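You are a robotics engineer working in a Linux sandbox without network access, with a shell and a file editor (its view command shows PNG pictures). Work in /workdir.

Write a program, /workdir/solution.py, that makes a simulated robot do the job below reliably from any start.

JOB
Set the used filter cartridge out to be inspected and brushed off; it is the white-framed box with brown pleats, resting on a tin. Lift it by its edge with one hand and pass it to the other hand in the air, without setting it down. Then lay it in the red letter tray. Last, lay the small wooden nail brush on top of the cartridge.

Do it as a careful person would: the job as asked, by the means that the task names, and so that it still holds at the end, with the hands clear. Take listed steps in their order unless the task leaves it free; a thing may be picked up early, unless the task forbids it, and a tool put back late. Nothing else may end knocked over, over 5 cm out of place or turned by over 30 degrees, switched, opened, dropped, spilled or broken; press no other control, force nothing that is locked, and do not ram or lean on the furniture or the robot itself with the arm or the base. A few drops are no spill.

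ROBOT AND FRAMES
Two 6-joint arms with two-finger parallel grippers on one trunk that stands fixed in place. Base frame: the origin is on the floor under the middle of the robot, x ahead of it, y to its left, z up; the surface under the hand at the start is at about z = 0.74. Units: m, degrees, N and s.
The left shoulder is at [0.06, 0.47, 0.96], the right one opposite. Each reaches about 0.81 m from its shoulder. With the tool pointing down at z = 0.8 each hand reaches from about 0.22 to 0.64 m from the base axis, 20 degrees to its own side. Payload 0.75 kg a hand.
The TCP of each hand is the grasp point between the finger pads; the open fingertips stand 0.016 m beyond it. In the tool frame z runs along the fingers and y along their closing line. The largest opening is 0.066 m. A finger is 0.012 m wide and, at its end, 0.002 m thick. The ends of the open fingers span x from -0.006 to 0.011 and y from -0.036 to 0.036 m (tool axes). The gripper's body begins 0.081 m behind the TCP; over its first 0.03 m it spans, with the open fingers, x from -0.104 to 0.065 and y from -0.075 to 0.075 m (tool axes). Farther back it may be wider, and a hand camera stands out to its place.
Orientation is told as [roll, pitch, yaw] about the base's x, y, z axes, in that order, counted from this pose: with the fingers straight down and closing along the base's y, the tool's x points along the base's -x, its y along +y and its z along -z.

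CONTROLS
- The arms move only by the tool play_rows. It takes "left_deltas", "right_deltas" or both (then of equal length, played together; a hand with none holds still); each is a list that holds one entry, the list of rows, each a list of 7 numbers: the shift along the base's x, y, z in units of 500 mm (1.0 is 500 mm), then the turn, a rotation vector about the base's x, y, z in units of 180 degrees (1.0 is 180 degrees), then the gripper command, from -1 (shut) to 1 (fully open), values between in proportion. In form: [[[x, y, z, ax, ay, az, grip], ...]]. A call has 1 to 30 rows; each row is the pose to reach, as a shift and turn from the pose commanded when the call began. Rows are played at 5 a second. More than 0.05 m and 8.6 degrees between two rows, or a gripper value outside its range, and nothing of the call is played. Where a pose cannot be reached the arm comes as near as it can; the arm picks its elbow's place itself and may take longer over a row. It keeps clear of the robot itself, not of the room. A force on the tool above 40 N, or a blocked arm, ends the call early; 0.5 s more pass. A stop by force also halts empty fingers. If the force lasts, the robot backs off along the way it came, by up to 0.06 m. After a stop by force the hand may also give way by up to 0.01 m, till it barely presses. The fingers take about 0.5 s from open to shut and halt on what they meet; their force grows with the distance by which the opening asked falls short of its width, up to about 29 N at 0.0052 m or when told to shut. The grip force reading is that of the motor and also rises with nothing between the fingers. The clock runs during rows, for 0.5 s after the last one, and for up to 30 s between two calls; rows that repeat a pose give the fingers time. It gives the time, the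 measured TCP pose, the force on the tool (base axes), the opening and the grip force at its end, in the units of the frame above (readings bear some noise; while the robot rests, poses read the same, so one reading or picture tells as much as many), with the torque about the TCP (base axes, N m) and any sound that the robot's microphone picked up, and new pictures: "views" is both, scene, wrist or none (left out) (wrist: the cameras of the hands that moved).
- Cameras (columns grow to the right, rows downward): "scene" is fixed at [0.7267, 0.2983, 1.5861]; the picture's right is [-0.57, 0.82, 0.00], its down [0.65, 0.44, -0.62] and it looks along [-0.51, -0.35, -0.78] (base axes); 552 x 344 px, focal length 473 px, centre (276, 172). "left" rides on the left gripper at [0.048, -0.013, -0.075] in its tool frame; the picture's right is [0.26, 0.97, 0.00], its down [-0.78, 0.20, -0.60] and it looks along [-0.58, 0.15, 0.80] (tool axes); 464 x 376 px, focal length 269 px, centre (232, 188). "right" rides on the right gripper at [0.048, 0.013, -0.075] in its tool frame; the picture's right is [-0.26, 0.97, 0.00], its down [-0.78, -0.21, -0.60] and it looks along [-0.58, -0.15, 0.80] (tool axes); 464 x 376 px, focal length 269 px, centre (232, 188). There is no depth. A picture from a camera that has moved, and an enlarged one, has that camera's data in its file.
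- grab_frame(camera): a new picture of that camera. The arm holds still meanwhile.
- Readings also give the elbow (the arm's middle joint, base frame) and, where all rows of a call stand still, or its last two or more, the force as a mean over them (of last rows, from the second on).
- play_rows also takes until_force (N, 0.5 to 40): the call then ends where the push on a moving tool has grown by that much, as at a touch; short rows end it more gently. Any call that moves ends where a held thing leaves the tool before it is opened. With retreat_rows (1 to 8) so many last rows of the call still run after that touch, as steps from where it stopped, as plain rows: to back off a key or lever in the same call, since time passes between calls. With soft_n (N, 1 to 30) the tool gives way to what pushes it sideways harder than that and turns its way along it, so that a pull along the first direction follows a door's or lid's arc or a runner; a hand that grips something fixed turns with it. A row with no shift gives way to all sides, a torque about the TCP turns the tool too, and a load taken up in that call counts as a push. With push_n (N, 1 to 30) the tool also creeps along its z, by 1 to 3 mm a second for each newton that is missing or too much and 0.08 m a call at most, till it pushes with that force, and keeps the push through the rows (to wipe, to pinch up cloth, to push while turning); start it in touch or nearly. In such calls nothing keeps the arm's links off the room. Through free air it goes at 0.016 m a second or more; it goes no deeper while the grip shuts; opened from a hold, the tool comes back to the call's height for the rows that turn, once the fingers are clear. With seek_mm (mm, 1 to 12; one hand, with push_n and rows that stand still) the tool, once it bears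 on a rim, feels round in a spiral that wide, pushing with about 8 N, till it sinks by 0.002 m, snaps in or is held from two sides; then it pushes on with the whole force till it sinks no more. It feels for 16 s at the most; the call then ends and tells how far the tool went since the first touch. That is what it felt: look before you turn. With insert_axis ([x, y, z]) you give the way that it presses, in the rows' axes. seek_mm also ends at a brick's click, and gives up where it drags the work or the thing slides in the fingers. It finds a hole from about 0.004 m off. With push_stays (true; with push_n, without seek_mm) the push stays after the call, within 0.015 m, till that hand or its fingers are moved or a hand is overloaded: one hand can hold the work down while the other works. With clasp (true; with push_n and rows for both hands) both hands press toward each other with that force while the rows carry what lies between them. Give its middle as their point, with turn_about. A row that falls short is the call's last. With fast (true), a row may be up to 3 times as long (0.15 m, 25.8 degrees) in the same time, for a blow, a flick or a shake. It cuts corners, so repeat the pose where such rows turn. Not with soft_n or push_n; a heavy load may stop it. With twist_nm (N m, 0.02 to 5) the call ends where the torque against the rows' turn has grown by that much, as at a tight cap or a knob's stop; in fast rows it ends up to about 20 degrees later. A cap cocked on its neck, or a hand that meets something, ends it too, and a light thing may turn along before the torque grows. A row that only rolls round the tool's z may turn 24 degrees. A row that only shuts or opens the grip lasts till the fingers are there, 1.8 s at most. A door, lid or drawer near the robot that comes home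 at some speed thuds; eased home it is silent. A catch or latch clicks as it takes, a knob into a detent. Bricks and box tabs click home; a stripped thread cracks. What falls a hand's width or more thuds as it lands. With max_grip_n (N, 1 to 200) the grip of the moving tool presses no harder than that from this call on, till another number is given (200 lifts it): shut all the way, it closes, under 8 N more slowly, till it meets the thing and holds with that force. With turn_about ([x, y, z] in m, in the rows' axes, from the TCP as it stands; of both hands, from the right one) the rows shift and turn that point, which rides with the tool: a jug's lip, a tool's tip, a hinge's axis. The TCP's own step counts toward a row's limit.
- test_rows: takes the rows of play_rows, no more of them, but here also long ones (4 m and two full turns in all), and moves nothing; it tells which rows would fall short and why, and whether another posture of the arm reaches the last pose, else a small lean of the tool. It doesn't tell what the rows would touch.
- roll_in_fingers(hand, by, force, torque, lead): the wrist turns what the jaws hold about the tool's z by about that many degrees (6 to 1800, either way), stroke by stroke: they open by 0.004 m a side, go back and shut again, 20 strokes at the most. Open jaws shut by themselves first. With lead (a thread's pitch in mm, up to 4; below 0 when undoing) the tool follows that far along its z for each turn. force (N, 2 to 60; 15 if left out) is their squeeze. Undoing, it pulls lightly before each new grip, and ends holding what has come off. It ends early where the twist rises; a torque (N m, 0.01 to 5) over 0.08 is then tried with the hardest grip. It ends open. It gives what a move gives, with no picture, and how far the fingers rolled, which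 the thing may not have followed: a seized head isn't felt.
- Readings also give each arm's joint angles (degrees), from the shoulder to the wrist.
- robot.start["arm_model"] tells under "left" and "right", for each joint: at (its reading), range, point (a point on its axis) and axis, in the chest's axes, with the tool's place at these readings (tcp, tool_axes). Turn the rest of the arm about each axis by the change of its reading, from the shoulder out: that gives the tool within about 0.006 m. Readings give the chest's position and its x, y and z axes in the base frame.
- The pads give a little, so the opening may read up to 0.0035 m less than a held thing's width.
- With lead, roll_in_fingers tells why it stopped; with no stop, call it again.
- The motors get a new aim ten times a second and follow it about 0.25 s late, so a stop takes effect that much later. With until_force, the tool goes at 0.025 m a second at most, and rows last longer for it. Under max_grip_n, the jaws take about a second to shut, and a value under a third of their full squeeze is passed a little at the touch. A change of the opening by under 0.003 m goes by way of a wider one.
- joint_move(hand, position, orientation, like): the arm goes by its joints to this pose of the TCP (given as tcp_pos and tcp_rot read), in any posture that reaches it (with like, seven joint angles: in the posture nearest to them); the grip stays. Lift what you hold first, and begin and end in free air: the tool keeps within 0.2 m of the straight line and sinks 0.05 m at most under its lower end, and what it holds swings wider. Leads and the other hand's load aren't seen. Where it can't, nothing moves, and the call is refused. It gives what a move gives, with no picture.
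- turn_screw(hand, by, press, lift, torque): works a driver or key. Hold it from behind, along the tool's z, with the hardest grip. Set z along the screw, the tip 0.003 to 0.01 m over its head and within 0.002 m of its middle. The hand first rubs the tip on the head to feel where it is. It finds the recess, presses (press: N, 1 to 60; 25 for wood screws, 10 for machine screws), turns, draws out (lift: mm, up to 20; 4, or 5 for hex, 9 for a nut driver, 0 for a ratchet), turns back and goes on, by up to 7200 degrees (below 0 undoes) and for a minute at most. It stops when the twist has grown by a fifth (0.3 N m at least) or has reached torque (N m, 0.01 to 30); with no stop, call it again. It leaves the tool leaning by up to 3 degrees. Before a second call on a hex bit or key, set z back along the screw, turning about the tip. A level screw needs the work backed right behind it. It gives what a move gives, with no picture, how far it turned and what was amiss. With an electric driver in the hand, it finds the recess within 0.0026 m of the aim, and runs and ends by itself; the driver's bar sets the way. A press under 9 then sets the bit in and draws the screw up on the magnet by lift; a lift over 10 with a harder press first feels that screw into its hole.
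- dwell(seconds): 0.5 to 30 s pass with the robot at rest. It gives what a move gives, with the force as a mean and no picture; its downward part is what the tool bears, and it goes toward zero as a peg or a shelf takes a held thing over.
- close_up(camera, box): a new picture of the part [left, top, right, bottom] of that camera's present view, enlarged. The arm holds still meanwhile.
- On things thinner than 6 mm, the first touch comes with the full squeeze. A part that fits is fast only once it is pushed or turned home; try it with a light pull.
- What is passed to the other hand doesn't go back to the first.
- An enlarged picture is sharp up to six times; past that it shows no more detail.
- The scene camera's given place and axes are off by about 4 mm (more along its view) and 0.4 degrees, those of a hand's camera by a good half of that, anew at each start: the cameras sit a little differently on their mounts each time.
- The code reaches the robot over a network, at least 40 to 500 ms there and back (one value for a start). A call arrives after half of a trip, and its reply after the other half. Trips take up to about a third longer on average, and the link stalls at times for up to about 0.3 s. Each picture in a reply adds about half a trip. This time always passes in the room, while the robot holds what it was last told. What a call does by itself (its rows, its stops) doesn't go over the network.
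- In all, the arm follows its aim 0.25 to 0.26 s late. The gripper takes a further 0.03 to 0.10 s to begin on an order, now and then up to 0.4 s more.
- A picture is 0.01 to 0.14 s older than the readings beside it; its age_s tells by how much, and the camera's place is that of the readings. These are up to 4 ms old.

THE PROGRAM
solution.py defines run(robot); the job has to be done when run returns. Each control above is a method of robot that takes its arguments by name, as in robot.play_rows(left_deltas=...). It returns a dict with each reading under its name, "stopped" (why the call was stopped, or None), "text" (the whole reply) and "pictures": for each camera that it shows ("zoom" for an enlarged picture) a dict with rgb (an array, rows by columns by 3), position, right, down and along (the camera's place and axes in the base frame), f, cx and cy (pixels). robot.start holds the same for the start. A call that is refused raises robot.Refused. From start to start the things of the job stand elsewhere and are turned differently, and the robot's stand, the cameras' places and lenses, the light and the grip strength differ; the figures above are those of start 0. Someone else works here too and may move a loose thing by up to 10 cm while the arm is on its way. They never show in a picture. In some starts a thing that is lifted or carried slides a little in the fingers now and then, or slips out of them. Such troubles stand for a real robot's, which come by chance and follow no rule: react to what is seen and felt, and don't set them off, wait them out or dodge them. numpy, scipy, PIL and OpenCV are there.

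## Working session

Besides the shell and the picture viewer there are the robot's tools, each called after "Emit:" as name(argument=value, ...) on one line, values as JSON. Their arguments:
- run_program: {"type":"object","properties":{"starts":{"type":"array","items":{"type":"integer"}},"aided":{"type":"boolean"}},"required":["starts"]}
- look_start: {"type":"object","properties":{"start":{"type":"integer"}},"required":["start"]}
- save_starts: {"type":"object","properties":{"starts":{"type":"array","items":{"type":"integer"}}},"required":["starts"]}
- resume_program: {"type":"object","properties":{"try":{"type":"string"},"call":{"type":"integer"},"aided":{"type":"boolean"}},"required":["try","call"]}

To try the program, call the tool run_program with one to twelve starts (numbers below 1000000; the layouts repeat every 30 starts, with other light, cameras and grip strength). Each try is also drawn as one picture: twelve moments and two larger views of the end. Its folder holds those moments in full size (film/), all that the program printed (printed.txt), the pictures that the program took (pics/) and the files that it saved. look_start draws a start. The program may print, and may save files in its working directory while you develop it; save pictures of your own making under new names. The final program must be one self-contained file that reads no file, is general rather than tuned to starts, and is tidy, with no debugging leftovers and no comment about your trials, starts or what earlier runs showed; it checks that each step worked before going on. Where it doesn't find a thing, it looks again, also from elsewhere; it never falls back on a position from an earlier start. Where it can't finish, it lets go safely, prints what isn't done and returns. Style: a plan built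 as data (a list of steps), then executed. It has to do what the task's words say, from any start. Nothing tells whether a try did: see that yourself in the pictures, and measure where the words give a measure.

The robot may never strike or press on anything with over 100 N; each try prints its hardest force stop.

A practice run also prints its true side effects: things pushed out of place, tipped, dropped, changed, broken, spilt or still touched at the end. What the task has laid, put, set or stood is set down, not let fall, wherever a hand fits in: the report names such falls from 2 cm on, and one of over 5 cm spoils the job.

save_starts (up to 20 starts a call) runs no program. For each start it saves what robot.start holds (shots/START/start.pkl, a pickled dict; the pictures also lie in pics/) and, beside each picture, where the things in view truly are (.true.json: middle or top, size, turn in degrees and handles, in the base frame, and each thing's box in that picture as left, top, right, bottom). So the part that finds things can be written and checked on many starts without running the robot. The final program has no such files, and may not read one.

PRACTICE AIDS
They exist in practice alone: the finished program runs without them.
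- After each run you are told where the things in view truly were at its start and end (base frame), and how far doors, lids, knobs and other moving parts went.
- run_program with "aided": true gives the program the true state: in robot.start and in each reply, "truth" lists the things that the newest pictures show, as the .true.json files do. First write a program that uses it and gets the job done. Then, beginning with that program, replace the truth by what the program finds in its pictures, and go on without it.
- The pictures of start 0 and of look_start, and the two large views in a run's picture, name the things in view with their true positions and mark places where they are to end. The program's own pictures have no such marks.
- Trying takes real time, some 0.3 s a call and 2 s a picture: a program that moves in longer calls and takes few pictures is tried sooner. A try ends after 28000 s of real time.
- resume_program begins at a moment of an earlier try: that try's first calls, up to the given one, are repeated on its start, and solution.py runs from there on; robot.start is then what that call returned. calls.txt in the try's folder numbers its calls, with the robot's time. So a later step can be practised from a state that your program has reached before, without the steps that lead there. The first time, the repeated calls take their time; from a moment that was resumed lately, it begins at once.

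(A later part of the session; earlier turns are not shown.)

```bash
cd /workdir && cat src/3_moving.py && cat src/dbg.py
```

```text
# ---------------------------------------------------------------- moving

WRIST = (0.0, 0.0, -0.2)
# Half of the band in which friction holds the waist, the shoulder and the elbow still.
DEAD_BAND = np.radians([0.15, 0.9, 0.45])


class Arm:
    def __init__(self, job, side):
        self.job, self.side = job, side
        self.aim, self.grip, self.slack = self.tcp, 1.0, np.zeros(3)
        self.camera = self.tcp.inv() @ View(job.state["pictures"][side]).pose
        self.shoulder = np.add(job.state["chest position"], job.state["arm_model"][side]["point"][1])

    @property
    def tcp(self):
        R = Rot.from_euler("xyz", self.job.state[self.side + "_tcp_rot"], degrees=True).as_matrix()
        return Pose(self.job.state[self.side + "_tcp_pos"], R @ down_axes())

    @property
    def opening(self):
        return self.job.state[self.side + "_opening"]

    def hinges(self):
        """Axes of the waist, the shoulder and the elbow, and a point on each."""
        across = np.cross(UP, self.tcp(WRIST) - self.shoulder)
        across /= np.linalg.norm(across)
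        return np.array([UP, across, across]), np.array([self.shoulder] * 2 + [self.job.state[self.side + "_elbow"]])

    def joint_turns(self, start, end):
        axes, points = self.hinges()
        return np.linalg.lstsq(np.cross(axes, self.tcp(WRIST) - points).T, end(WRIST) - start(WRIST), rcond=None)[0]

    def play(self, *poses, grip=None, step=0.035, turn_step=7.0, rest=1):
        """Command a path through the poses, the grip changing evenly along it. False if it was cut short."""
        path, last = [], self.aim
        for pose in poses:
            shift, rotvec = pose.p - last.p, last.rotvec_to(pose)
            n = int(np.ceil(max(1, np.linalg.norm(shift) / step, np.degrees(np.linalg.norm(rotvec)) / turn_step)))
            path += [last.moved(shift * k / n, rotvec * k / n) for k in range(1, n + 1)]
            last = pose
        grips = np.linspace(self.grip, self.grip if grip is None else grip, len(path) + 1)[1:]
        todo = list(zip(path, grips)) + [(last, grips[-1])] * rest
        while todo:
            batch, todo = todo[:30], todo[30:]
            rows = [[*((pose.p - self.aim.p) / 0.5), *(self.aim.rotvec_to(pose) / np.pi), g] for pose, g in batch]
            self.job.state = self.job.robot.play_rows(**{self.side + "_deltas": [np.array(rows).tolist()]})
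            for pose, self.grip in batch:
                self.slack = np.clip(self.slack + self.joint_turns(self.aim, pose), -DEAD_BAND, DEAD_BAND)
                self.aim = pose
            DBG.move(self)  # dbg
            if self.job.state["stopped"] or "out of reach" in self.job.state["text"]:
                self.aim, self.slack = self.tcp, np.zeros(3)
                return False
        return True

    def steer(self, *poses, **how):
        """Like play, but allowing for how the soft joints trail their command, and stick where they turn back."""
        tcp, (axes, points) = self.tcp, self.hinges()
        need = self.joint_turns(tcp, poses[0])
        extra = np.where(np.abs(need) > 0.003, np.sign(need) * DEAD_BAND - self.slack, 0.0)
        lag = self.aim.p - tcp.p + extra @ np.cross(axes, tcp.p - points), tcp.rotvec_to(self.aim) + extra @ axes
        return self.play(*[pose.moved(*lag) for pose in (tcp, *poses)], **how)

    def reach(self, pose, within=0.002, tries=4, **how):
        """Steer until the readings are at the pose."""
        for _ in range(tries):
            if not self.steer(pose, **how):
                return False
            if np.linalg.norm(self.tcp.p - pose.p) < within:
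                break
        return True

    def set_grip(self, grip, rows=1, rest=3):
        self.play(*[self.aim] * rows, grip=grip, rest=rest)

    def look_at(self, point, axes, distance):
        self.play(Pose(point - axes @ self.camera([0, 0, distance]), axes))
        return self.view()

    def view(self, fingers=True):
        return View(self.job.picture(self.side), self.side if fingers else None)


import pickle as _pickle
np.set_printoptions(precision=4, suppress=True, linewidth=200)
class _Dbg:
    NAMES = {"cartridge": "used filter cassette", "tray": "letter tray", "brush": "nail brush"}
    def wrap(self, robot):
        self.known, self.moves, self.n, self.robot, self.t = {}, [], 0, robot, 0
        dbg = self
        class W:
            start, Refused = robot.start, robot.Refused
            def __getattr__(s, name):
                def call(**kw):
                    r = getattr(robot, name)(**kw); dbg.n += 1; dbg.take(r); return r
                return call
        self.take(robot.start)
        _pickle.dump(robot.start.get("arm_model"), open("model.pkl", "wb"))
        return W()
    def take(self, r):
        self.t = r.get("time", self.t)
        for t in r.get("truth", []): self.known[t["name"]] = t
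    def say(self, *a): print("%3d %5.1f" % (self.n, self.t), *a)
    def truth(self, name):
        t = self.known.get(self.NAMES[name])
        return t and Pose(np.array(t["centre"]) - (0.032 * UP if name == "tray" else 0), turn(UP, t["yaw"] + (0 if name == "brush" else 90)))
    def ts(self, name):
        t = self.known.get(self.NAMES[name]); return "| %s %s y%s t%s z%s" % (name[:4], t["centre"], t["yaw"], t["tilt"], t["foot_top_z"]) if t else ""
    def move(self, arm):
        s = arm.job.state
        extra = [l for l in s["text"].split("\n") if not l.startswith(("left_", "right_", "chest", "time", "left joints", "right joints"))]
        if extra: self.say("TEXT", arm.side, extra)
        f = np.linalg.norm(s[arm.side + "_contact_force"])
        if f > 24: self.say("FORCE", arm.side, s[arm.side + "_contact_force"])
        self.moves.append(dict(n=self.n, side=arm.side, aim=(arm.aim.p, arm.aim.R), tcp=(arm.tcp.p, arm.tcp.R), q=s[arm.side + "_joint angles"], F=s[arm.side + "_contact_force"], opening=arm.opening, t=self.t))
        _pickle.dump(self.moves, open("moves.pkl", "wb"))
    def save(self, tag, view):
        im = np.ascontiguousarray(view.picture["rgb"][..., ::-1]).copy()
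        for points, polygon in view.marks:
            cv2.polylines(im, [np.round(np.clip(polygon, -2000, 2000) * 16).astype(np.int32)], True, (0, 255, 0), 1, cv2.LINE_AA, 4)
            for q in points: im[int(np.clip(round(q[1]), 0, im.shape[0] - 1)), int(np.clip(round(q[0]), 0, im.shape[1] - 1))] = (0, 255, 255)
        for l in getattr(view, "lines", None) or []: cv2.line(im, *[tuple(np.round(np.clip(p, -2000, 2000) * 16).astype(int).tolist()) for p in l], (255, 0, 255), 1, cv2.LINE_AA, 4)
        cv2.putText(im, "%d %s" % (self.n, tag), (3, im.shape[0] - 8), 0, 0.6, (0, 255, 255), 2)
        cv2.imwrite("d%03d.jpg" % self.n, im)
    def keep(self, **kw):
        _pickle.dump(dict(kw, known=dict(self.known)), open("k%03d.pkl" % self.n, "wb"))
    def see(self, tag, view, pose, share, name, arm=None):
        self.save(tag, view); T = self.truth(name)
        if pose is None: return self.say(tag, "none", self.ts(name))
        self.say(tag, "p", pose.p.round(3), "yaw %.0f tilt %.0f share %.2f" % (pose.yaw(), pose.tilt(), share), "err %s" % ((pose.p - T.p) * 1000).round() if T else "", "in tool %s" % (arm.tcp.inv()(pose.p) * 1000).round() if arm else "")
    def rel(self, tag, view, tray, cart, share):
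        self.save(tag, view)
        if tray is None or cart is None: return self.say(tag, "none")
        r = tray.inv() @ cart; T, C = self.truth("tray"), self.truth("cartridge"); more = ""
        if T and C:
            T = T @ Pose(R=turn(UP, 180 * round((tray.yaw() - T.yaw()) / 180))); more = "err %s" % ((r.p - T.inv()(C.p)) * 1000).round()
        self.say(tag, "rel", (r.p * 1000).round(), "yaw %.1f tilt %.1f share %.2f" % (wrapped(r.yaw(), 180), r.tilt(), share), more, self.ts("cartridge"))
    def face(self, tag, view, face, seen, arm):
        self.save(tag, view)
        if not tag.startswith("lean"): self.keep(tag=tag, face=(face.p, face.R), side=arm.side, tcp=(arm.tcp.p, arm.tcp.R), fingers=bool(view.hidden.any()))
        if seen is None: return self.say(tag, arm.side[0], "none %.2f" % view.merit)
        d = face.inv() @ seen
        self.say(tag, arm.side[0], "m%.2f" % view.merit, "d", (d.p * 1000).round(1), np.degrees(Pose().rotvec_to(d)).round(1), "tcp", (seen.inv()(arm.tcp.p) * 1000).round(1))
    def note(self, tag, arm, look=False):
        if "truth" in self.robot.start:
            r = self.robot.grab_frame(camera="scene"); self.n += 1; self.take(r)
            if look: self.save(tag, View(r["pictures"]["scene"]))
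        s = arm.job.state
        self.say(tag, arm.side[0], arm.tcp.p.round(3), s[arm.side + "_tcp_rot"], "o", arm.opening, "g", s[arm.side + "_grip_force"], self.ts("brush" if "brush" in tag else "cartridge"))
DBG = _Dbg()
```

```bash
cd /workdir && cat src/4_job.py
```

```text
# ---------------------------------------------------------------- the job

class Job:
    """The robot, its latest readings and what is known of the things."""

    def __init__(self, robot):
        self.robot, self.state = robot, robot.start
        self.left, self.right = Arm(self, "left"), Arm(self, "right")
        self.cartridge = self.tray = self.edge = None

    def picture(self, camera):
        return self.robot.grab_frame(camera=camera)["pictures"][camera]

    def scene(self):
        return View(self.picture("scene"))

    def search(self, name, finder, arm, spots):
        """Look for a thing in the scene picture, then with the hand's camera over each spot in turn."""
        view = self.scene()
        pose, share = finder(view, False)
        DBG.see("find " + name, view, pose, share, name)  # dbg
        for x, y in spots if share < 0.45 else ():
            view = arm.look_at(np.array([x, y, 0.8]), down_axes(), 0.4)
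            pose, share = finder(view, True)
            DBG.see("search " + name, view, pose, share, name)  # dbg
            if share >= 0.45:
                break
        if share < 0.45:
            raise Failed("the %s was not found" % name)
        return pose


def holds_cartridge(arm):
    return abs(arm.opening - 2 * CARTRIDGE_HALF[2]) < 0.007


def check_hold(arm):
    if not holds_cartridge(arm):
        raise Failed("the cartridge is no longer in the %s hand" % arm.side)


def locate_cartridge(job):
    base = TABLE_Z + TIN_HEIGHT
    pose = job.search("cartridge", lambda view, loose: find_cartridge(view, base, loose), job.left,
                      [(0.45, 0.15), (0.5, 0.32), (0.45, 0.0)])
    job.cartridge = pose.levelled(base + CARTRIDGE_HALF[2])


def locate_tray(job):
    job.tray = job.search("tray", find_tray, job.right, [(0.47, -0.15), (0.5, 0.0), (0.47, -0.3)]).levelled(TABLE_Z)


def lane_of(tray):
    """The tray's axis along which the right hand comes in: a frame on its floor, and its half length."""
    heading = (tray.yaw() - 30) % 90 + 30
    lengthwise = abs(wrapped(heading - tray.yaw(), 180)) < 45
    return Pose([0, 0, TRAY_FLOOR], turn(UP, heading - tray.yaw())), lengthwise


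def line_up(arm, face, edge):
    """From a little above, where the pleats show how the cartridge leans, line the tool up with the face."""
    stance = jaws_at(arm.side, -0.065, 0.035)
    for _ in range(5):
        arm.reach(face @ stance, within=0.006, tries=2, step=0.025)
        view = arm.view()
        seen = fit_face(view, face, edge.half_length, 0.045, 6)
        DBG.face("line up", view, face, seen, arm)  # dbg
        if seen is None:
            return None
        whole, share = None, 0.0
        if seen.inv()(view.pose.p)[2] > 0.035:
            whole, share = fit_cartridge(view, seen @ edge.frame.inv(), 0.02, (0.002, 0.02, 0.001), (1, 6, 3), edge.frame)
        if share > 0.3:
            seen = whole @ edge.frame
        DBG.face("lean %.2f" % share, view, face, seen, arm)  # dbg
        face, goal = seen, seen @ stance
        if share > 0.3 and np.linalg.norm(goal.p - arm.tcp.p) < 0.012:
            break
    return face


def slide_on(arm, face, edge):
    """Slide the open jaws over the edge in stages, centring them on it at each."""
    for depth in (-0.025, 0.01, GRIP_DEPTH):
        for _ in range(4):
            if not arm.reach(face @ jaws_at(arm.side, depth), step=0.012):
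                return False
            view = arm.view()
            seen = fit_face(view, face, edge.half_length, 0.015, 1.5)
            DBG.face("slide %.3f" % depth, view, face, seen, arm)  # dbg
            if seen is None:
                if depth < 0:
                    return False
                break
            face = seen
            ahead, _, above = face.inv()(arm.tcp.p) - jaws_at(arm.side, depth).p
            if abs(above) < 0.003 and abs(ahead) < 0.006:
                break
    return True


def take_by_edge(arm, cartridge, heading):
    """Shut the arm's jaws on the edge that it meets along heading; returns that edge."""
    for attempt in range(3):
        if attempt:
            view = arm.look_at(cartridge.p, side_axes(arm.side, heading, 40), 0.3)
            seen, share = fit_cartridge(view, cartridge, 0.12, 0.05, 10)
            DBG.see("look", view, seen, share, "cartridge")  # dbg
            if share < 0.4:
                continue
            cartridge = seen.levelled(seen.p[2])
        edge = edge_towards(cartridge, heading)
        face = cartridge @ edge.frame
        arm.play(face @ jaws_at(arm.side, -0.08, 0.08))
        face = line_up(arm, face, edge)
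        if face is None:
            continue
        if slide_on(arm, face, edge):
            arm.set_grip(-1)
            DBG.note("shut", arm)  # dbg
            if holds_cartridge(arm):
                return edge
            arm.set_grip(1)
        arm.steer(arm.tcp @ Pose([0, 0, -0.08]), step=0.015)
    raise Failed("the %s hand could not take the cartridge by its edge" % arm.side)


def lift_cartridge(job):
    left = job.left
    job.edge = take_by_edge(left, job.cartridge, -90)
    left.steer(left.tcp.moved(0.11 * UP), step=0.015)
    DBG.note("lifted", left)  # dbg
    check_hold(left)


def pass_cartridge(job):
    left, right = job.left, job.right
    # The right hand takes the side that lets it lay the cartridge lengthwise in the tray.
    opposite = lane_of(job.tray)[1] == (job.edge.half_length < job.edge.depth / 2)
    middle, heading = ([0.38, 0.0, 0.97], 90) if opposite else ([0.34, 0.0, 0.98], 135)
    right.play(Pose([0.36, -0.27, 1.06], side_axes("right", 90, 30)))
    face = Pose(middle, turn(UP, -heading)) @ Pose([-job.edge.depth / 2, 0, 0])
    left.reach(face @ jaws_at("left", GRIP_DEPTH), within=0.005, tries=2, step=0.025)
    DBG.note("offered", left)  # dbg
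    check_hold(left)
    job.edge = take_by_edge(right, face @ job.edge.frame.inv(), heading)
    left.set_grip(1)
    left.steer(left.tcp @ Pose([0, 0, -0.09]), step=0.02)
    DBG.note("passed", right)  # dbg
    check_hold(right)
    left.play(Pose([0.33, 0.26, 1.06], side_axes("left", -90, 45)))


def grip_depth(arm, edge, depth):
    """How far the fingertips now reach past the held edge."""
    view = arm.view(fingers=False)
    face = arm.tcp @ jaws_at(arm.side, depth).inv()
    seen = fit_face(view, face, edge.half_length, 0.008, 6)
    DBG.face("in hand", view, face, seen, arm)  # dbg
    return depth if seen is None else seen.inv()(arm.tcp.p)[0] + FINGER_TIP


class Lowering:
    """Tool poses, in the lane's frame, for standing the cartridge on its far edge and easing it down.

    The gripper is too tall to reach the tray's floor level, so the cartridge comes in tilted. Then
    the jaws open, and the near edge rides down on the lower finger as that steepens and draws out.
    """

    def __init__(self, length, half_lane, depth):
        self.length, self.half_lane, self.depth = length, half_lane, depth
        self.last_gap = min(2 * half_lane - length - 0.059, 0.045)
        self.first_gap = max(self.last_gap, 0.032)

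    def pose(self, height, steeper, under, gap, opening=FULL_OPENING):
        """Near edge at `height`, the finger `steeper` than the cartridge and `under` it by so much."""
        tilt = np.arcsin(height / self.length)
        axes = side_axes("right", 0, np.degrees(tilt) + steeper)
        near_edge = np.array([self.half_lane - gap - self.length * np.cos(tilt), 0, height])
        return Pose(near_edge + (under - FINGER_TIP) * axes[:, 2] + opening / 2 * axes[:, 1], axes)

    def gripped(self, lift):
        return self.pose(0.093, 0, self.depth, self.first_gap, 2 * CARTRIDGE_HALF[2]).moved(lift * UP)

    def release(self):
        under = min(self.depth, 0.024)
        return [self.pose(0.061, 21, under, self.first_gap), self.pose(0.045, 29, under, self.last_gap),
                self.pose(0.031, 39, 0.011, self.last_gap), self.pose(0.022, 48, -0.008, self.last_gap)]


def lay_cartridge(job):
    left, right, edge = job.left, job.right, job.edge
    locate_tray(job)
    tray = job.tray
    lengthwise = edge.half_length < edge.depth / 2
    heading = wrapped(tray.yaw() + (0 if lengthwise else 90) - 90, 180) + 90
    lane = Pose([0, 0, TRAY_FLOOR], turn(UP, heading - tray.yaw()))
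    half_lane = TRAY_HALF[0 if lengthwise else 1] - TRAY_WALL
    lowering = Lowering(edge.depth, half_lane, grip_depth(right, edge, GRIP_DEPTH))
    right.steer(tray @ lane @ lowering.gripped(0.12), step=0.025, turn_step=5)
    check_hold(right)
    left.look_at(tray.p + 0.08 * UP, side_axes("left", -90, 50), 0.4)

    # `tool` is where the right tool is seen to be, in the lane's frame.
    tool = lowering.gripped(0.12)
    seen_tray = tray

    def to_readings(goal):
        axes = (tray @ lane).R
        return right.tcp.moved(axes @ (goal.p - tool.p), axes @ tool.rotvec_to(goal))

    def go(goal, **how):
        nonlocal tool
        before, axes = right.tcp, (tray @ lane).R
        right.reach(to_readings(goal), **how)
        tool = tool.moved(axes.T @ (right.tcp.p - before.p), axes.T @ before.rotvec_to(right.tcp))

    for lift in (0.085, 0.03, -0.002, None):
        check_hold(right)
        view = left.view()
        hold = edge.frame @ jaws_at("right", lowering.depth)
        seen_tray, share = fit_tray(view, seen_tray, 0.1, (0.05, 0.05, 0.02), (5, 5, 10))
        DBG.see("watch tray", view, seen_tray, share, "tray")  # dbg
        cartridge, share2 = fit_cartridge(view, seen_tray @ lane @ tool @ hold.inv(), 0.1, 0.04, 8)
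        DBG.rel("watch", view, seen_tray, cartridge, share2)  # dbg
        tool = (seen_tray @ lane).inv() @ cartridge @ hold
        if lift is not None:
            go(lowering.gripped(lift), step=0.012)
            lowering = Lowering(edge.depth, half_lane, grip_depth(right, edge, lowering.depth))
    right.set_grip(1, rows=5, rest=1)
    DBG.note("open", right, True)  # dbg
    for goal in lowering.release():
        go(goal, step=0.008, turn_step=3, within=0.003, tries=3)
        DBG.note("release", right, True)  # dbg
    right.steer(right.tcp.moved(0.03 * UP) @ Pose([0, 0, -0.02]), right.tcp.moved(0.13 * UP) @ Pose([0, 0, -0.04]), step=0.02)
    view = left.view()
    cartridge, share = fit_cartridge(view, seen_tray @ lane @ Pose([half_lane - lowering.last_gap - edge.depth, 0, 0.02]) @ edge.frame.inv(), 0.05, 0.03, 8)
    DBG.rel("laid", view, seen_tray, cartridge, share)  # dbg
    job.cartridge = tray @ seen_tray.inv() @ cartridge
    left.play(Pose([0.33, 0.3, 1.06], side_axes("left", -90, 45)))


def take_brush(job):
    right = job.right
    for _ in range(5):
        brush = job.search("brush", lambda view, loose: find_brush(view, TABLE_Z, loose), right,
                           [(0.42, -0.37), (0.52, -0.45), (0.45, -0.2)])
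        heading = wrapped(brush.yaw() - 10, 180) + 10
        grasp = Pose([*brush.p[:2], TABLE_Z + 0.028], down_axes(heading))
        right.play(grasp.moved(0.16 * UP))
        for height in (0.09, 0.045, 0.0):
            right.reach(grasp.moved(height * UP), step=0.015)
            view = right.view()
            seen, share = find_brush(view, grasp.p[2] - 0.028, True)
            DBG.see("brush %.2f" % height, view, seen, share, "brush", right)  # dbg
            if share < 0.3 or np.linalg.norm(seen.p[:2] - grasp.p[:2]) > 0.035:
                break
            grasp = Pose(seen.p + 0.011 * UP, down_axes(heading + wrapped(seen.yaw() - heading, 180)))
        else:
            right.set_grip(-1)
            right.steer(right.tcp.moved(0.12 * UP), step=0.02)
            DBG.note("brush up", right, True)  # dbg
            if right.opening > 0.028:
                return
            right.set_grip(1)
        right.steer(right.tcp.moved(0.12 * UP), step=0.03)
    raise Failed("the brush could not be picked up")


def lay_brush(job):
    right = job.right
    spot = Pose(job.cartridge.p + 0.048 * UP, down_axes(45))
    right.steer(spot.moved(0.08 * UP), step=0.03)
    view = right.view(False); DBG.see("over", view, None, 0, "cartridge")  # dbg
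    right.reach(spot, step=0.01)
    DBG.note("brush down", right, True)  # dbg
    view = right.view(False); DBG.see("down", view, None, 0, "cartridge")  # dbg
    right.set_grip(1)
    right.steer(spot.moved(0.12 * UP))
    view = right.look_at(job.cartridge.p, down_axes(20), 0.33)
    DBG.see("final", view, None, 0, "cartridge")  # dbg


Step = namedtuple("Step", "name action")

PLAN = [
    Step("find the tray", locate_tray),
    Step("find the cartridge", locate_cartridge),
    Step("lift the cartridge by its edge with the left hand", lift_cartridge),
    Step("pass the cartridge to the right hand", pass_cartridge),
    Step("lay the cartridge in the tray", lay_cartridge),
    Step("pick up the brush", take_brush),
    Step("lay the brush on the cartridge", lay_brush),
]


def run(robot):
    robot = DBG.wrap(robot)  # dbg
    job = Job(robot)
    for k, step in enumerate(PLAN):
        try:
            step.action(job)
        except Failed as reason:
            print("Stopped: %s. Not done: %s." % (reason, "; ".join(rest.name for rest in PLAN[k:])))
            return
    print("Done.")
```

```bash
cd /workdir && ls runs && ls runs/006* | head -120 && cat data.py && cat mont.py && cat t5.py
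```

```text
003_start1
004_start25
005_start3
006_start0
006_start1
006_start3
007_start3
008_start3
009_start3
010_start3
runs/006_start0:
calls.txt
d001.jpg
d002.jpg
d005.jpg
d008.jpg
d011.jpg
d014.jpg
d016.jpg
d020.jpg
d023.jpg
d034.jpg
d036.jpg
d041.jpg
d046.jpg
d051.jpg
d054.jpg
d057.jpg
d061.jpg
d064.jpg
d071.jpg
d072.jpg
d076.jpg
d079.jpg
d080.jpg
d085.jpg
film
film.png
k005.pkl
k008.pkl
k011.pkl
k014.pkl
k016.pkl
k020.pkl
k023.pkl
k034.pkl
k036.pkl
k041.pkl
k046.pkl
k051.pkl
k054.pkl
k057.pkl
k061.pkl
k064.pkl
k072.pkl
k079.pkl
k085.pkl
model.pkl
moves.pkl
pics
printed.txt
solution.py

runs/006_start1:
calls.txt
d001.jpg
d002.jpg
d005.jpg
d008.jpg
d013.jpg
d017.jpg
d019.jpg
d030.jpg
d032.jpg
d035.jpg
d037.jpg
d039.jpg
d042.jpg
d044.jpg
d046.jpg
d049.jpg
d052.jpg
d055.jpg
d058.jpg
d060.jpg
d064.jpg
d069.jpg
d072.jpg
d079.jpg
d081.jpg
d083.jpg
d085.jpg
film
film.png
k005.pkl
k008.pkl
k013.pkl
k017.pkl
k019.pkl
k030.pkl
k032.pkl
k035.pkl
k037.pkl
k039.pkl
k042.pkl
k044.pkl
k046.pkl
k052.pkl
k055.pkl
k058.pkl
k060.pkl
k064.pkl
k069.pkl
k072.pkl
model.pkl
moves.pkl
pics
printed.txt
solution.py

runs/006_start3:
calls.txt
d001.jpg
d002.jpg
d005.jpg
d008.jpg
d011.jpg
d013.jpg
d024.jpg
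d026.jpg
import json,pickle,numpy as np,cv2
from scipy.spatial.transform import Rotation as Rot
np.set_printoptions(precision=4,suppress=True,linewidth=170)
def load(s):
    d=pickle.load(open(f'shots/{s}/start.pkl','rb')); T={}
    for c in ['scene','left','right']:
        for t in json.load(open(f'shots/{s}/pics/000_{c}.true.json'))['things']: T[t['name']]=t
    return d,T
def pic(path):
    P={k:(np.array(v) if isinstance(v,list) else v) for k,v in json.load(open(path.replace('.png','.json'))).items()}
    P['rgb']=cv2.imread(path)[...,::-1].copy(); return P
def proj(P,p):
    d=np.asarray(p)-P['position']; z=d@P['along']
    return np.stack([P['cx']+P['f']*(d@P['right'])/z,P['cy']+P['f']*(d@P['down'])/z],-1)
def Rz(a): return Rot.from_euler('z',a,degrees=True).as_matrix()
import sys,cv2,numpy as np
def mont(files,cols,out,scale=1,labels=None):
    ims=[cv2.imread(f) if isinstance(f,str) else f for f in files]
    h=max(i.shape[0] for i in ims); w=max(i.shape[1] for i in ims)
    rows=(len(ims)+cols-1)//cols
    M=np.zeros((rows*h,cols*w,3),np.uint8)
    for k,i in enumerate(ims):
        r,c=divmod(k,cols); M[r*h:r*h+i.shape[0],c*w:c*w+i.shape[1]]=i
        lab=labels[k] if labels else (files[k][-28:] if isinstance(files[k],str) else str(k))
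        cv2.putText(M,str(lab),(c*w+3,r*h+14),0,0.45,(0,255,255),1)
    if scale!=1: M=cv2.resize(M,None,fx=scale,fy=scale,interpolation=cv2.INTER_AREA if scale<1 else cv2.INTER_CUBIC)
    cv2.imwrite(out,M)
if __name__=='__main__':
    mont(sys.argv[4:],int(sys.argv[2]),sys.argv[1],float(sys.argv[3]))
from data import *
import time
from mont import mont
exec(open('solution.py').read())
for s in range(40):
    d,T=load(s); V=View(d['pictures']['scene']); t0=time.time()
    c,q=find_cartridge(V,.85,False); t,r=find_tray(V,False); b,u=find_brush(V,.74,False); B=T['nail brush']
    V2=View(d['pictures']['right'],'right'); b2,u2=find_brush(V2,.74,True)
    f=lambda b,u: '%s %4.0f %.2f'%(((b.p-B['centre'])*1000).round(),wrapped(b.yaw()-B['yaw'],180),u) if b else 'none'
    print(s,'%.2f %.2f'%(q,r),f(b,u),'|',f(b2,u2),'%.1f'%(time.time()-t0))
```

```bash
cd /workdir && cat runs/006_start3/printed.txt 2>/dev/null || cat runs/*006*3*/printed.txt; ls ex; cat ex/head.py; cat ex/a.py
```

```text
  1   0.0 find tray p [ 0.41  -0.15   0.738] yaw -1 tilt 0 share 0.66 err [ 0. -0. -2.] 
  2   0.0 find cartridge p [0.371 0.15  0.866] yaw -0 tilt 0 share 0.98 err [ 1. -0. -4.] 
  5   6.7 line up l m0.72 d [-3.6 -0.   2.6] [1.9 0.  1. ] tcp [-79.    2.2  33.5]
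  5   6.7 lean 0.60 l m0.72 d [-3.6  6.8  2.9] [2.7 0.7 5. ] tcp [-79.8   1.4  32.4]
  8  11.2 slide -0.025 l m0.72 d [ 0.7  0.  -2. ] [-0.2  0.  -0.5] tcp [-41.2   0.2   0.8]
 11  14.2 slide 0.010 l m0.67 d [-1.3  0.  -0.2] [-0.2  0.  -1. ] tcp [-4.5 -0.1  0.2]
 13  16.1 slide 0.038 l m0.57 d [ 0.7  0.  -0.5] [-0.6  0.  -1.8] tcp [20.   0.2  0.1]
 15  18.2 shut l [0.379 0.218 0.87 ] [-89.4, -2.4, 3.3] o 0.0396 g 23.7 | cart [0.37, 0.15, 0.87] y-90.0 t0 z[0.85, 0.89]
 17  21.0 lifted l [0.382 0.216 0.968] [-88.8, -1.0, 3.2] o 0.0396 g 23.8 | cart [0.373, 0.149, 0.965] y-90.0 t2 z[0.941, 0.99]
 21  27.5 offered l [0.381 0.062 0.969] [-90.0, -0.1, -0.2] o 0.0396 g 24.5 | cart [0.367, -0.006, 0.97] y-93.0 t2 z[0.946, 0.995]
 24  31.2 line up r m0.54 d [ -8.    0.  -25.3] [ 0.2  0.  -3.8] tcp [-71.8  -4.8  60.8]
 24  31.2 lean 0.27 r m0.54 d [ -8.    0.  -25.3] [ 0.2  0.  -3.8] tcp [-71.8  -4.8  60.8]
 26  33.3 line up r m0.40 d [ 3.4  0.  -2.1] [0.5 0.  1. ] tcp [-83.2   3.1  38.4]
 26  33.3 lean 0.00 r m0.40 d [ 3.4  0.  -2.1] [0.5 0.  1. ] tcp [-83.2   3.1  38.4]
 28  35.5 line up r m0.44 d [ 0.3  0.  -0.3] [-0.  0. -0.] tcp [-83.4   2.3  32.5]
 28  35.5 lean 0.00 r m0.44 d [ 0.3  0.  -0.3] [-0.  0. -0.] tcp [-83.4   2.3  32.5]
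 30  37.2 line up r m0.42 d [ 2.1  0.  -0.7] [-0.  0. -0.] tcp [-83.9  -0.9  36.1]
 30  37.2 lean 0.00 r m0.42 d [ 2.1  0.  -0.7] [-0.  0. -0.] tcp [-83.9  -0.9  36.1]
 32  38.9 line up r m0.41 d [-1.1  0.   0.7] [0. 0. 0.] tcp [-79.7   1.5  34.6]
 32  38.9 lean 0.00 r m0.41 d [-1.1  0.   0.7] [0. 0. 0.] tcp [-79.7   1.5  34.6]
 34  41.3 slide -0.025 r m0.48 d [ 4.8 -0.   2.2] [-0.  0. -0.] tcp [-45.8  -0.4  -2.7]
 36  43.4 slide 0.010 r m0.36 d [0.6 0.  3.5] [ 0.2  0.  -1. ] tcp [-7.6 -0.7 -4.3]
 41  48.3 slide 0.010 r m0.40 d [-0.6  0.  -0.6] [-0.3 -0.   2.4] tcp [-5.8  0.7 -1.1]
 46  53.8 slide 0.038 r m0.38 d [1.1 0.  3.6] [ 0. -0. -0.] tcp [21.2 -0.4 -5. ]
 51  58.8 slide 0.038 r m0.41 d [0.2 0.  0.1] [-0.2  0.  -0.4] tcp [21.6  0.7 -3.2]
 53  60.3 slide 0.038 r m0.39 d [-1.2  0.   0.1] [-0.  -0.   0.4] tcp [23.6 -0.1  1.1]
 55  62.6 shut r [ 0.381 -0.06   0.952] [90.0, 0.0, -1.5] o 0.0409 g 23.7 | cart [0.369, -0.007, 0.972] y-93.0 t2 z[0.947, 0.997]
 58  66.5 passed r [ 0.381 -0.06   0.952] [90.0, -0.1, -1.5] o 0.0409 g 23.9 | cart [0.369, -0.007, 0.973] y-93.0 t2 z[0.947, 0.998]
 60  69.2 find tray p [ 0.409 -0.153  0.737] yaw 0 tilt 0 share 0.55 err [-1. -3. -3.] 
 61  69.2 in hand r m0.36 d [-0.4  0.   3.4] [-0.2 -0.  -0.4] tcp [22.4  0.2 -3.4]
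 65  75.5 watch tray p [ 0.418 -0.159  0.737] yaw -1 tilt 1 share 0.55 err [ 8. -9. -3.] 
 65  75.5 watch rel [-23.  18. 197.] yaw 0.9 tilt 36.0 share 0.69 err [10. -5. -5.] | cart [0.377, -0.127, 0.942] y-88.0 t35 z[0.871, 1.013]
 68  79.5 in hand r m0.51 d [-0.5  0.   2.7] [ 0. -0.  0.] tcp [22.9 -0.  -2.7]
 69  79.5 watch tray p [ 0.418 -0.159  0.737] yaw -1 tilt 1 share 0.54 err [ 8. -9. -3.] 
 69  79.5 watch rel [ -2.  34. 158.] yaw -1.7 tilt 32.5 share 0.85 err [ 4. -2.  0.] | cart [0.404, -0.114, 0.898] y-91.0 t32 z[0.833, 0.963]
 71  82.5 in hand r m0.46 d [-0.3  0.   3.4] [ 0.4 -0.   0.7] tcp [23.2 -0.3 -3.4]
 72  82.5 watch tray p [ 0.418 -0.158  0.737] yaw -1 tilt 0 share 0.67 err [ 8. -8. -3.] 
 72  82.5 watch rel [ 2. 31. 95.] yaw -0.2 tilt 33.7 share 0.78 err [ 4. -1. -3.] | cart [0.408, -0.118, 0.838] y-90.0 t32 z[0.774, 0.902]
 74  85.0 in hand r m0.42 d [0.2 0.  2.7] [0.4 0.  0.7] tcp [23.  -0.3 -2.7]
 75  85.0 watch tray p [ 0.418 -0.158  0.737] yaw -1 tilt 1 share 0.70 err [ 8. -8. -3.] 
 75  85.0 watch rel [ 6. 29. 62.] yaw 0.4 tilt 32.2 share 0.76 err [ 7. -3. -7.] | cart [0.409, -0.118, 0.809] y-90.0 t32 z[0.746, 0.873]
 77  88.0 open r [ 0.43  -0.17   0.824] [60.1, -1.0, 0.8] o 0.066 g 0.0 | cart [0.409, -0.12, 0.801] y-91.0 t27 z[0.744, 0.857]
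 81  92.3 release r [ 0.421 -0.188  0.809] [49.8, 1.2, 0.1] o 0.066 g 0.1 | cart [0.403, -0.138, 0.794] y-95.0 t21 z[0.744, 0.843]
 84  95.5 release r [ 0.424 -0.176  0.799] [47.9, -0.5, 0.6] o 0.066 g 0.0 | cart [0.403, -0.127, 0.79] y-93.0 t18 z[0.744, 0.835]
 88  99.4 release r [ 0.424 -0.184  0.789] [42.5, 0.3, 0.5] o 0.066 g 0.2 | cart [0.403, -0.135, 0.786] y-93.0 t16 z[0.744, 0.829]
 91 102.1 release r [ 0.425 -0.197  0.794] [36.8, 0.1, 0.1] o 0.0661 g 0.7 | cart [0.402, -0.148, 0.789] y-94.0 t18 z[0.744, 0.834]
 93 105.2 laid rel [-7.  0. 19.] yaw -5.2 tilt 1.6 share 0.86 err [  2. -27.  -5.] | cart [0.399, -0.149, 0.764] y-96.0 t0 z[0.744, 0.784]
 95 108.5 find brush p [ 0.268 -0.395  0.757] yaw 63 tilt 0 share 0.61 err [5. 8. 0.] 
 99 115.0 brush 0.09 p [ 0.272 -0.402  0.756] yaw 73 tilt 1 share 0.88 err [ 9.  1. -1.] in tool [  4.  -7. 101.]
101 117.2 brush 0.04 p [ 0.267 -0.401  0.756] yaw 73 tilt 2 share 0.83 err [ 4.  2. -1.] in tool [ 2.  4. 57.]
104 120.4 brush 0.00 p [ 0.263 -0.399  0.756] yaw 74 tilt 4 share 0.93 err [ 0.  4. -1.] in tool [-1.  4. 10.]
107 124.6 brush up r [ 0.261 -0.402  0.877] [1.8, 1.0, 73.4] o 0.035 g 24.2 | brus [0.26, -0.402, 0.87] y-111.0 t2 z[0.852, 0.888]
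109 127.8 over none | cart [0.399, -0.149, 0.764] y-96.0 t0 z[0.744, 0.784]
113 133.1 brush down r [ 0.402 -0.152  0.807] [0.0, -0.1, 44.9] o 0.035 g 23.5 | brus [0.404, -0.16, 0.801] y-139.0 t0 z[0.784, 0.818]
114 133.1 down none | cart [0.399, -0.149, 0.764] y-96.0 t0 z[0.744, 0.784]
118 139.1 final none | cart [0.399, -0.149, 0.764] y-96.0 t0 z[0.744, 0.784]
Done.
a.py
head.py

class J:
    pass
def setup(robot, aim):
    job = J(); job.robot, job.state = robot, None
    job.state = robot.dwell(seconds=0.5)
    arm = Arm.__new__(Arm); arm.job, arm.side = job, "right"
    arm.aim, arm.grip, arm.slack = Pose(*aim), -1.0, DEAD_BAND * [-1, 1, -1]
    arm.shoulder = np.array([0.06, -0.47, 0.96])
    return job, arm
class DBG:
    move = staticmethod(lambda arm: (print("TEXT", arm.job.state["text"][:200]) if arm.job.state["stopped"] else None))
KN = {}
def truth(robot):
    r = robot.grab_frame(camera="left")
    for t in r["truth"]: KN[t["name"]] = t
    return KN["used filter cassette"], KN["letter tray"]
def show(robot, arm, tag, goal=None, off=np.zeros(3)):
    c, t = truth(robot)
    tilt = np.arcsin((c["foot_top_z"][1] - c["foot_top_z"][0]) / np.hypot(.17, .04)) - np.arctan2(.04, .17)
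    near = np.array([c["centre"][1] - 0.085 * np.cos(tilt) - 0.02 * np.sin(tilt), c["centre"][2] + 0.085 * np.sin(tilt) - 0.02 * np.cos(tilt)])
    far = c["centre"][1] + 0.085 * np.cos(tilt) - 0.02 * np.sin(tilt)
    tip = arm.tcp([0, -arm.opening / 2, 0.016]) + off
    z = arm.tcp.R[:, 2]
    print("%-10s" % tag, "tilt %.1f(%s) yaw %s near %s far %.3f foot %.3f | tip %s dip %.1f under %.0f off %.0f | tray %s %s" % (np.degrees(tilt), c["tilt"], c["yaw"], near.round(3), far, c["foot_top_z"][0], tip[1:].round(3), np.degrees(np.arcsin(-z[2])), 1000 * (tip[1:] - near) @ z[1:], 1000 * (near - tip[1:]) @ arm.tcp.R[1:, 1], t["centre"][:2], t["yaw"]), "err", ((arm.tcp.p - goal.p) * 1000).round() if goal else "", arm.job.state["right_contact_force"])
    return near
AIM = (np.array([ 0.43458301, -0.168399  ,  0.82345196]), np.array([[-0.99949068, -0.03103624, -0.00742486],[-0.02187088,  0.4967703 ,  0.86760644],[-0.02323879,  0.86732694, -0.49719608]]))
def run(robot):
    job, arm = setup(robot, AIM)
    near = show(robot, arm, "start")
    def snap(k):
        r = robot.grab_frame(camera="scene"); v = View(r["pictures"]["scene"]); c = v.project(np.array([0.42, -0.2, 0.82]))
        r = robot.close_up(camera="scene", box=[int(c[0] - 65), int(c[1] - 50), int(c[0] + 65), int(c[1] + 50)])
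        cv2.imwrite("z%d.png" % k, r["pictures"]["zoom"]["rgb"][..., ::-1])
        cv2.imwrite("w%d.png" % k, robot.grab_frame(camera="right")["pictures"]["right"]["rgb"][..., ::-1])
    snap(0)
    tip = arm.tcp([0, -0.02, 0.016 - 0.039]); off = np.r_[0, near - tip[1:]]; off[2] -= 0.002; print("off", off)
    x0 = arm.tcp.p[0]
    def pose(y, height, dip, under):
        axes = side_axes("right", 90, dip - 2.8)
        return Pose(np.array([x0, y, 0.744 + height]) + (under - 0.016) * axes[:, 2] + 0.033 * axes[:, 1] - off, axes)
    arm.set_grip(1, rows=5, rest=1); show(robot, arm, "open", None, off); snap(1)
    for k, a in enumerate([(-0.204, 0.076, 47.5, 0.036), (-0.204, 0.076, 47.5, 0.012), (-0.204, 0.05, 47.5, 0.012), (-0.204, 0.035, 47.5, 0.012)]):
        g = pose(*a); arm.reach(g, step=0.006, turn_step=3, tries=2); show(robot, arm, "%.3f" % a[3], g, off); snap(k + 2)
```

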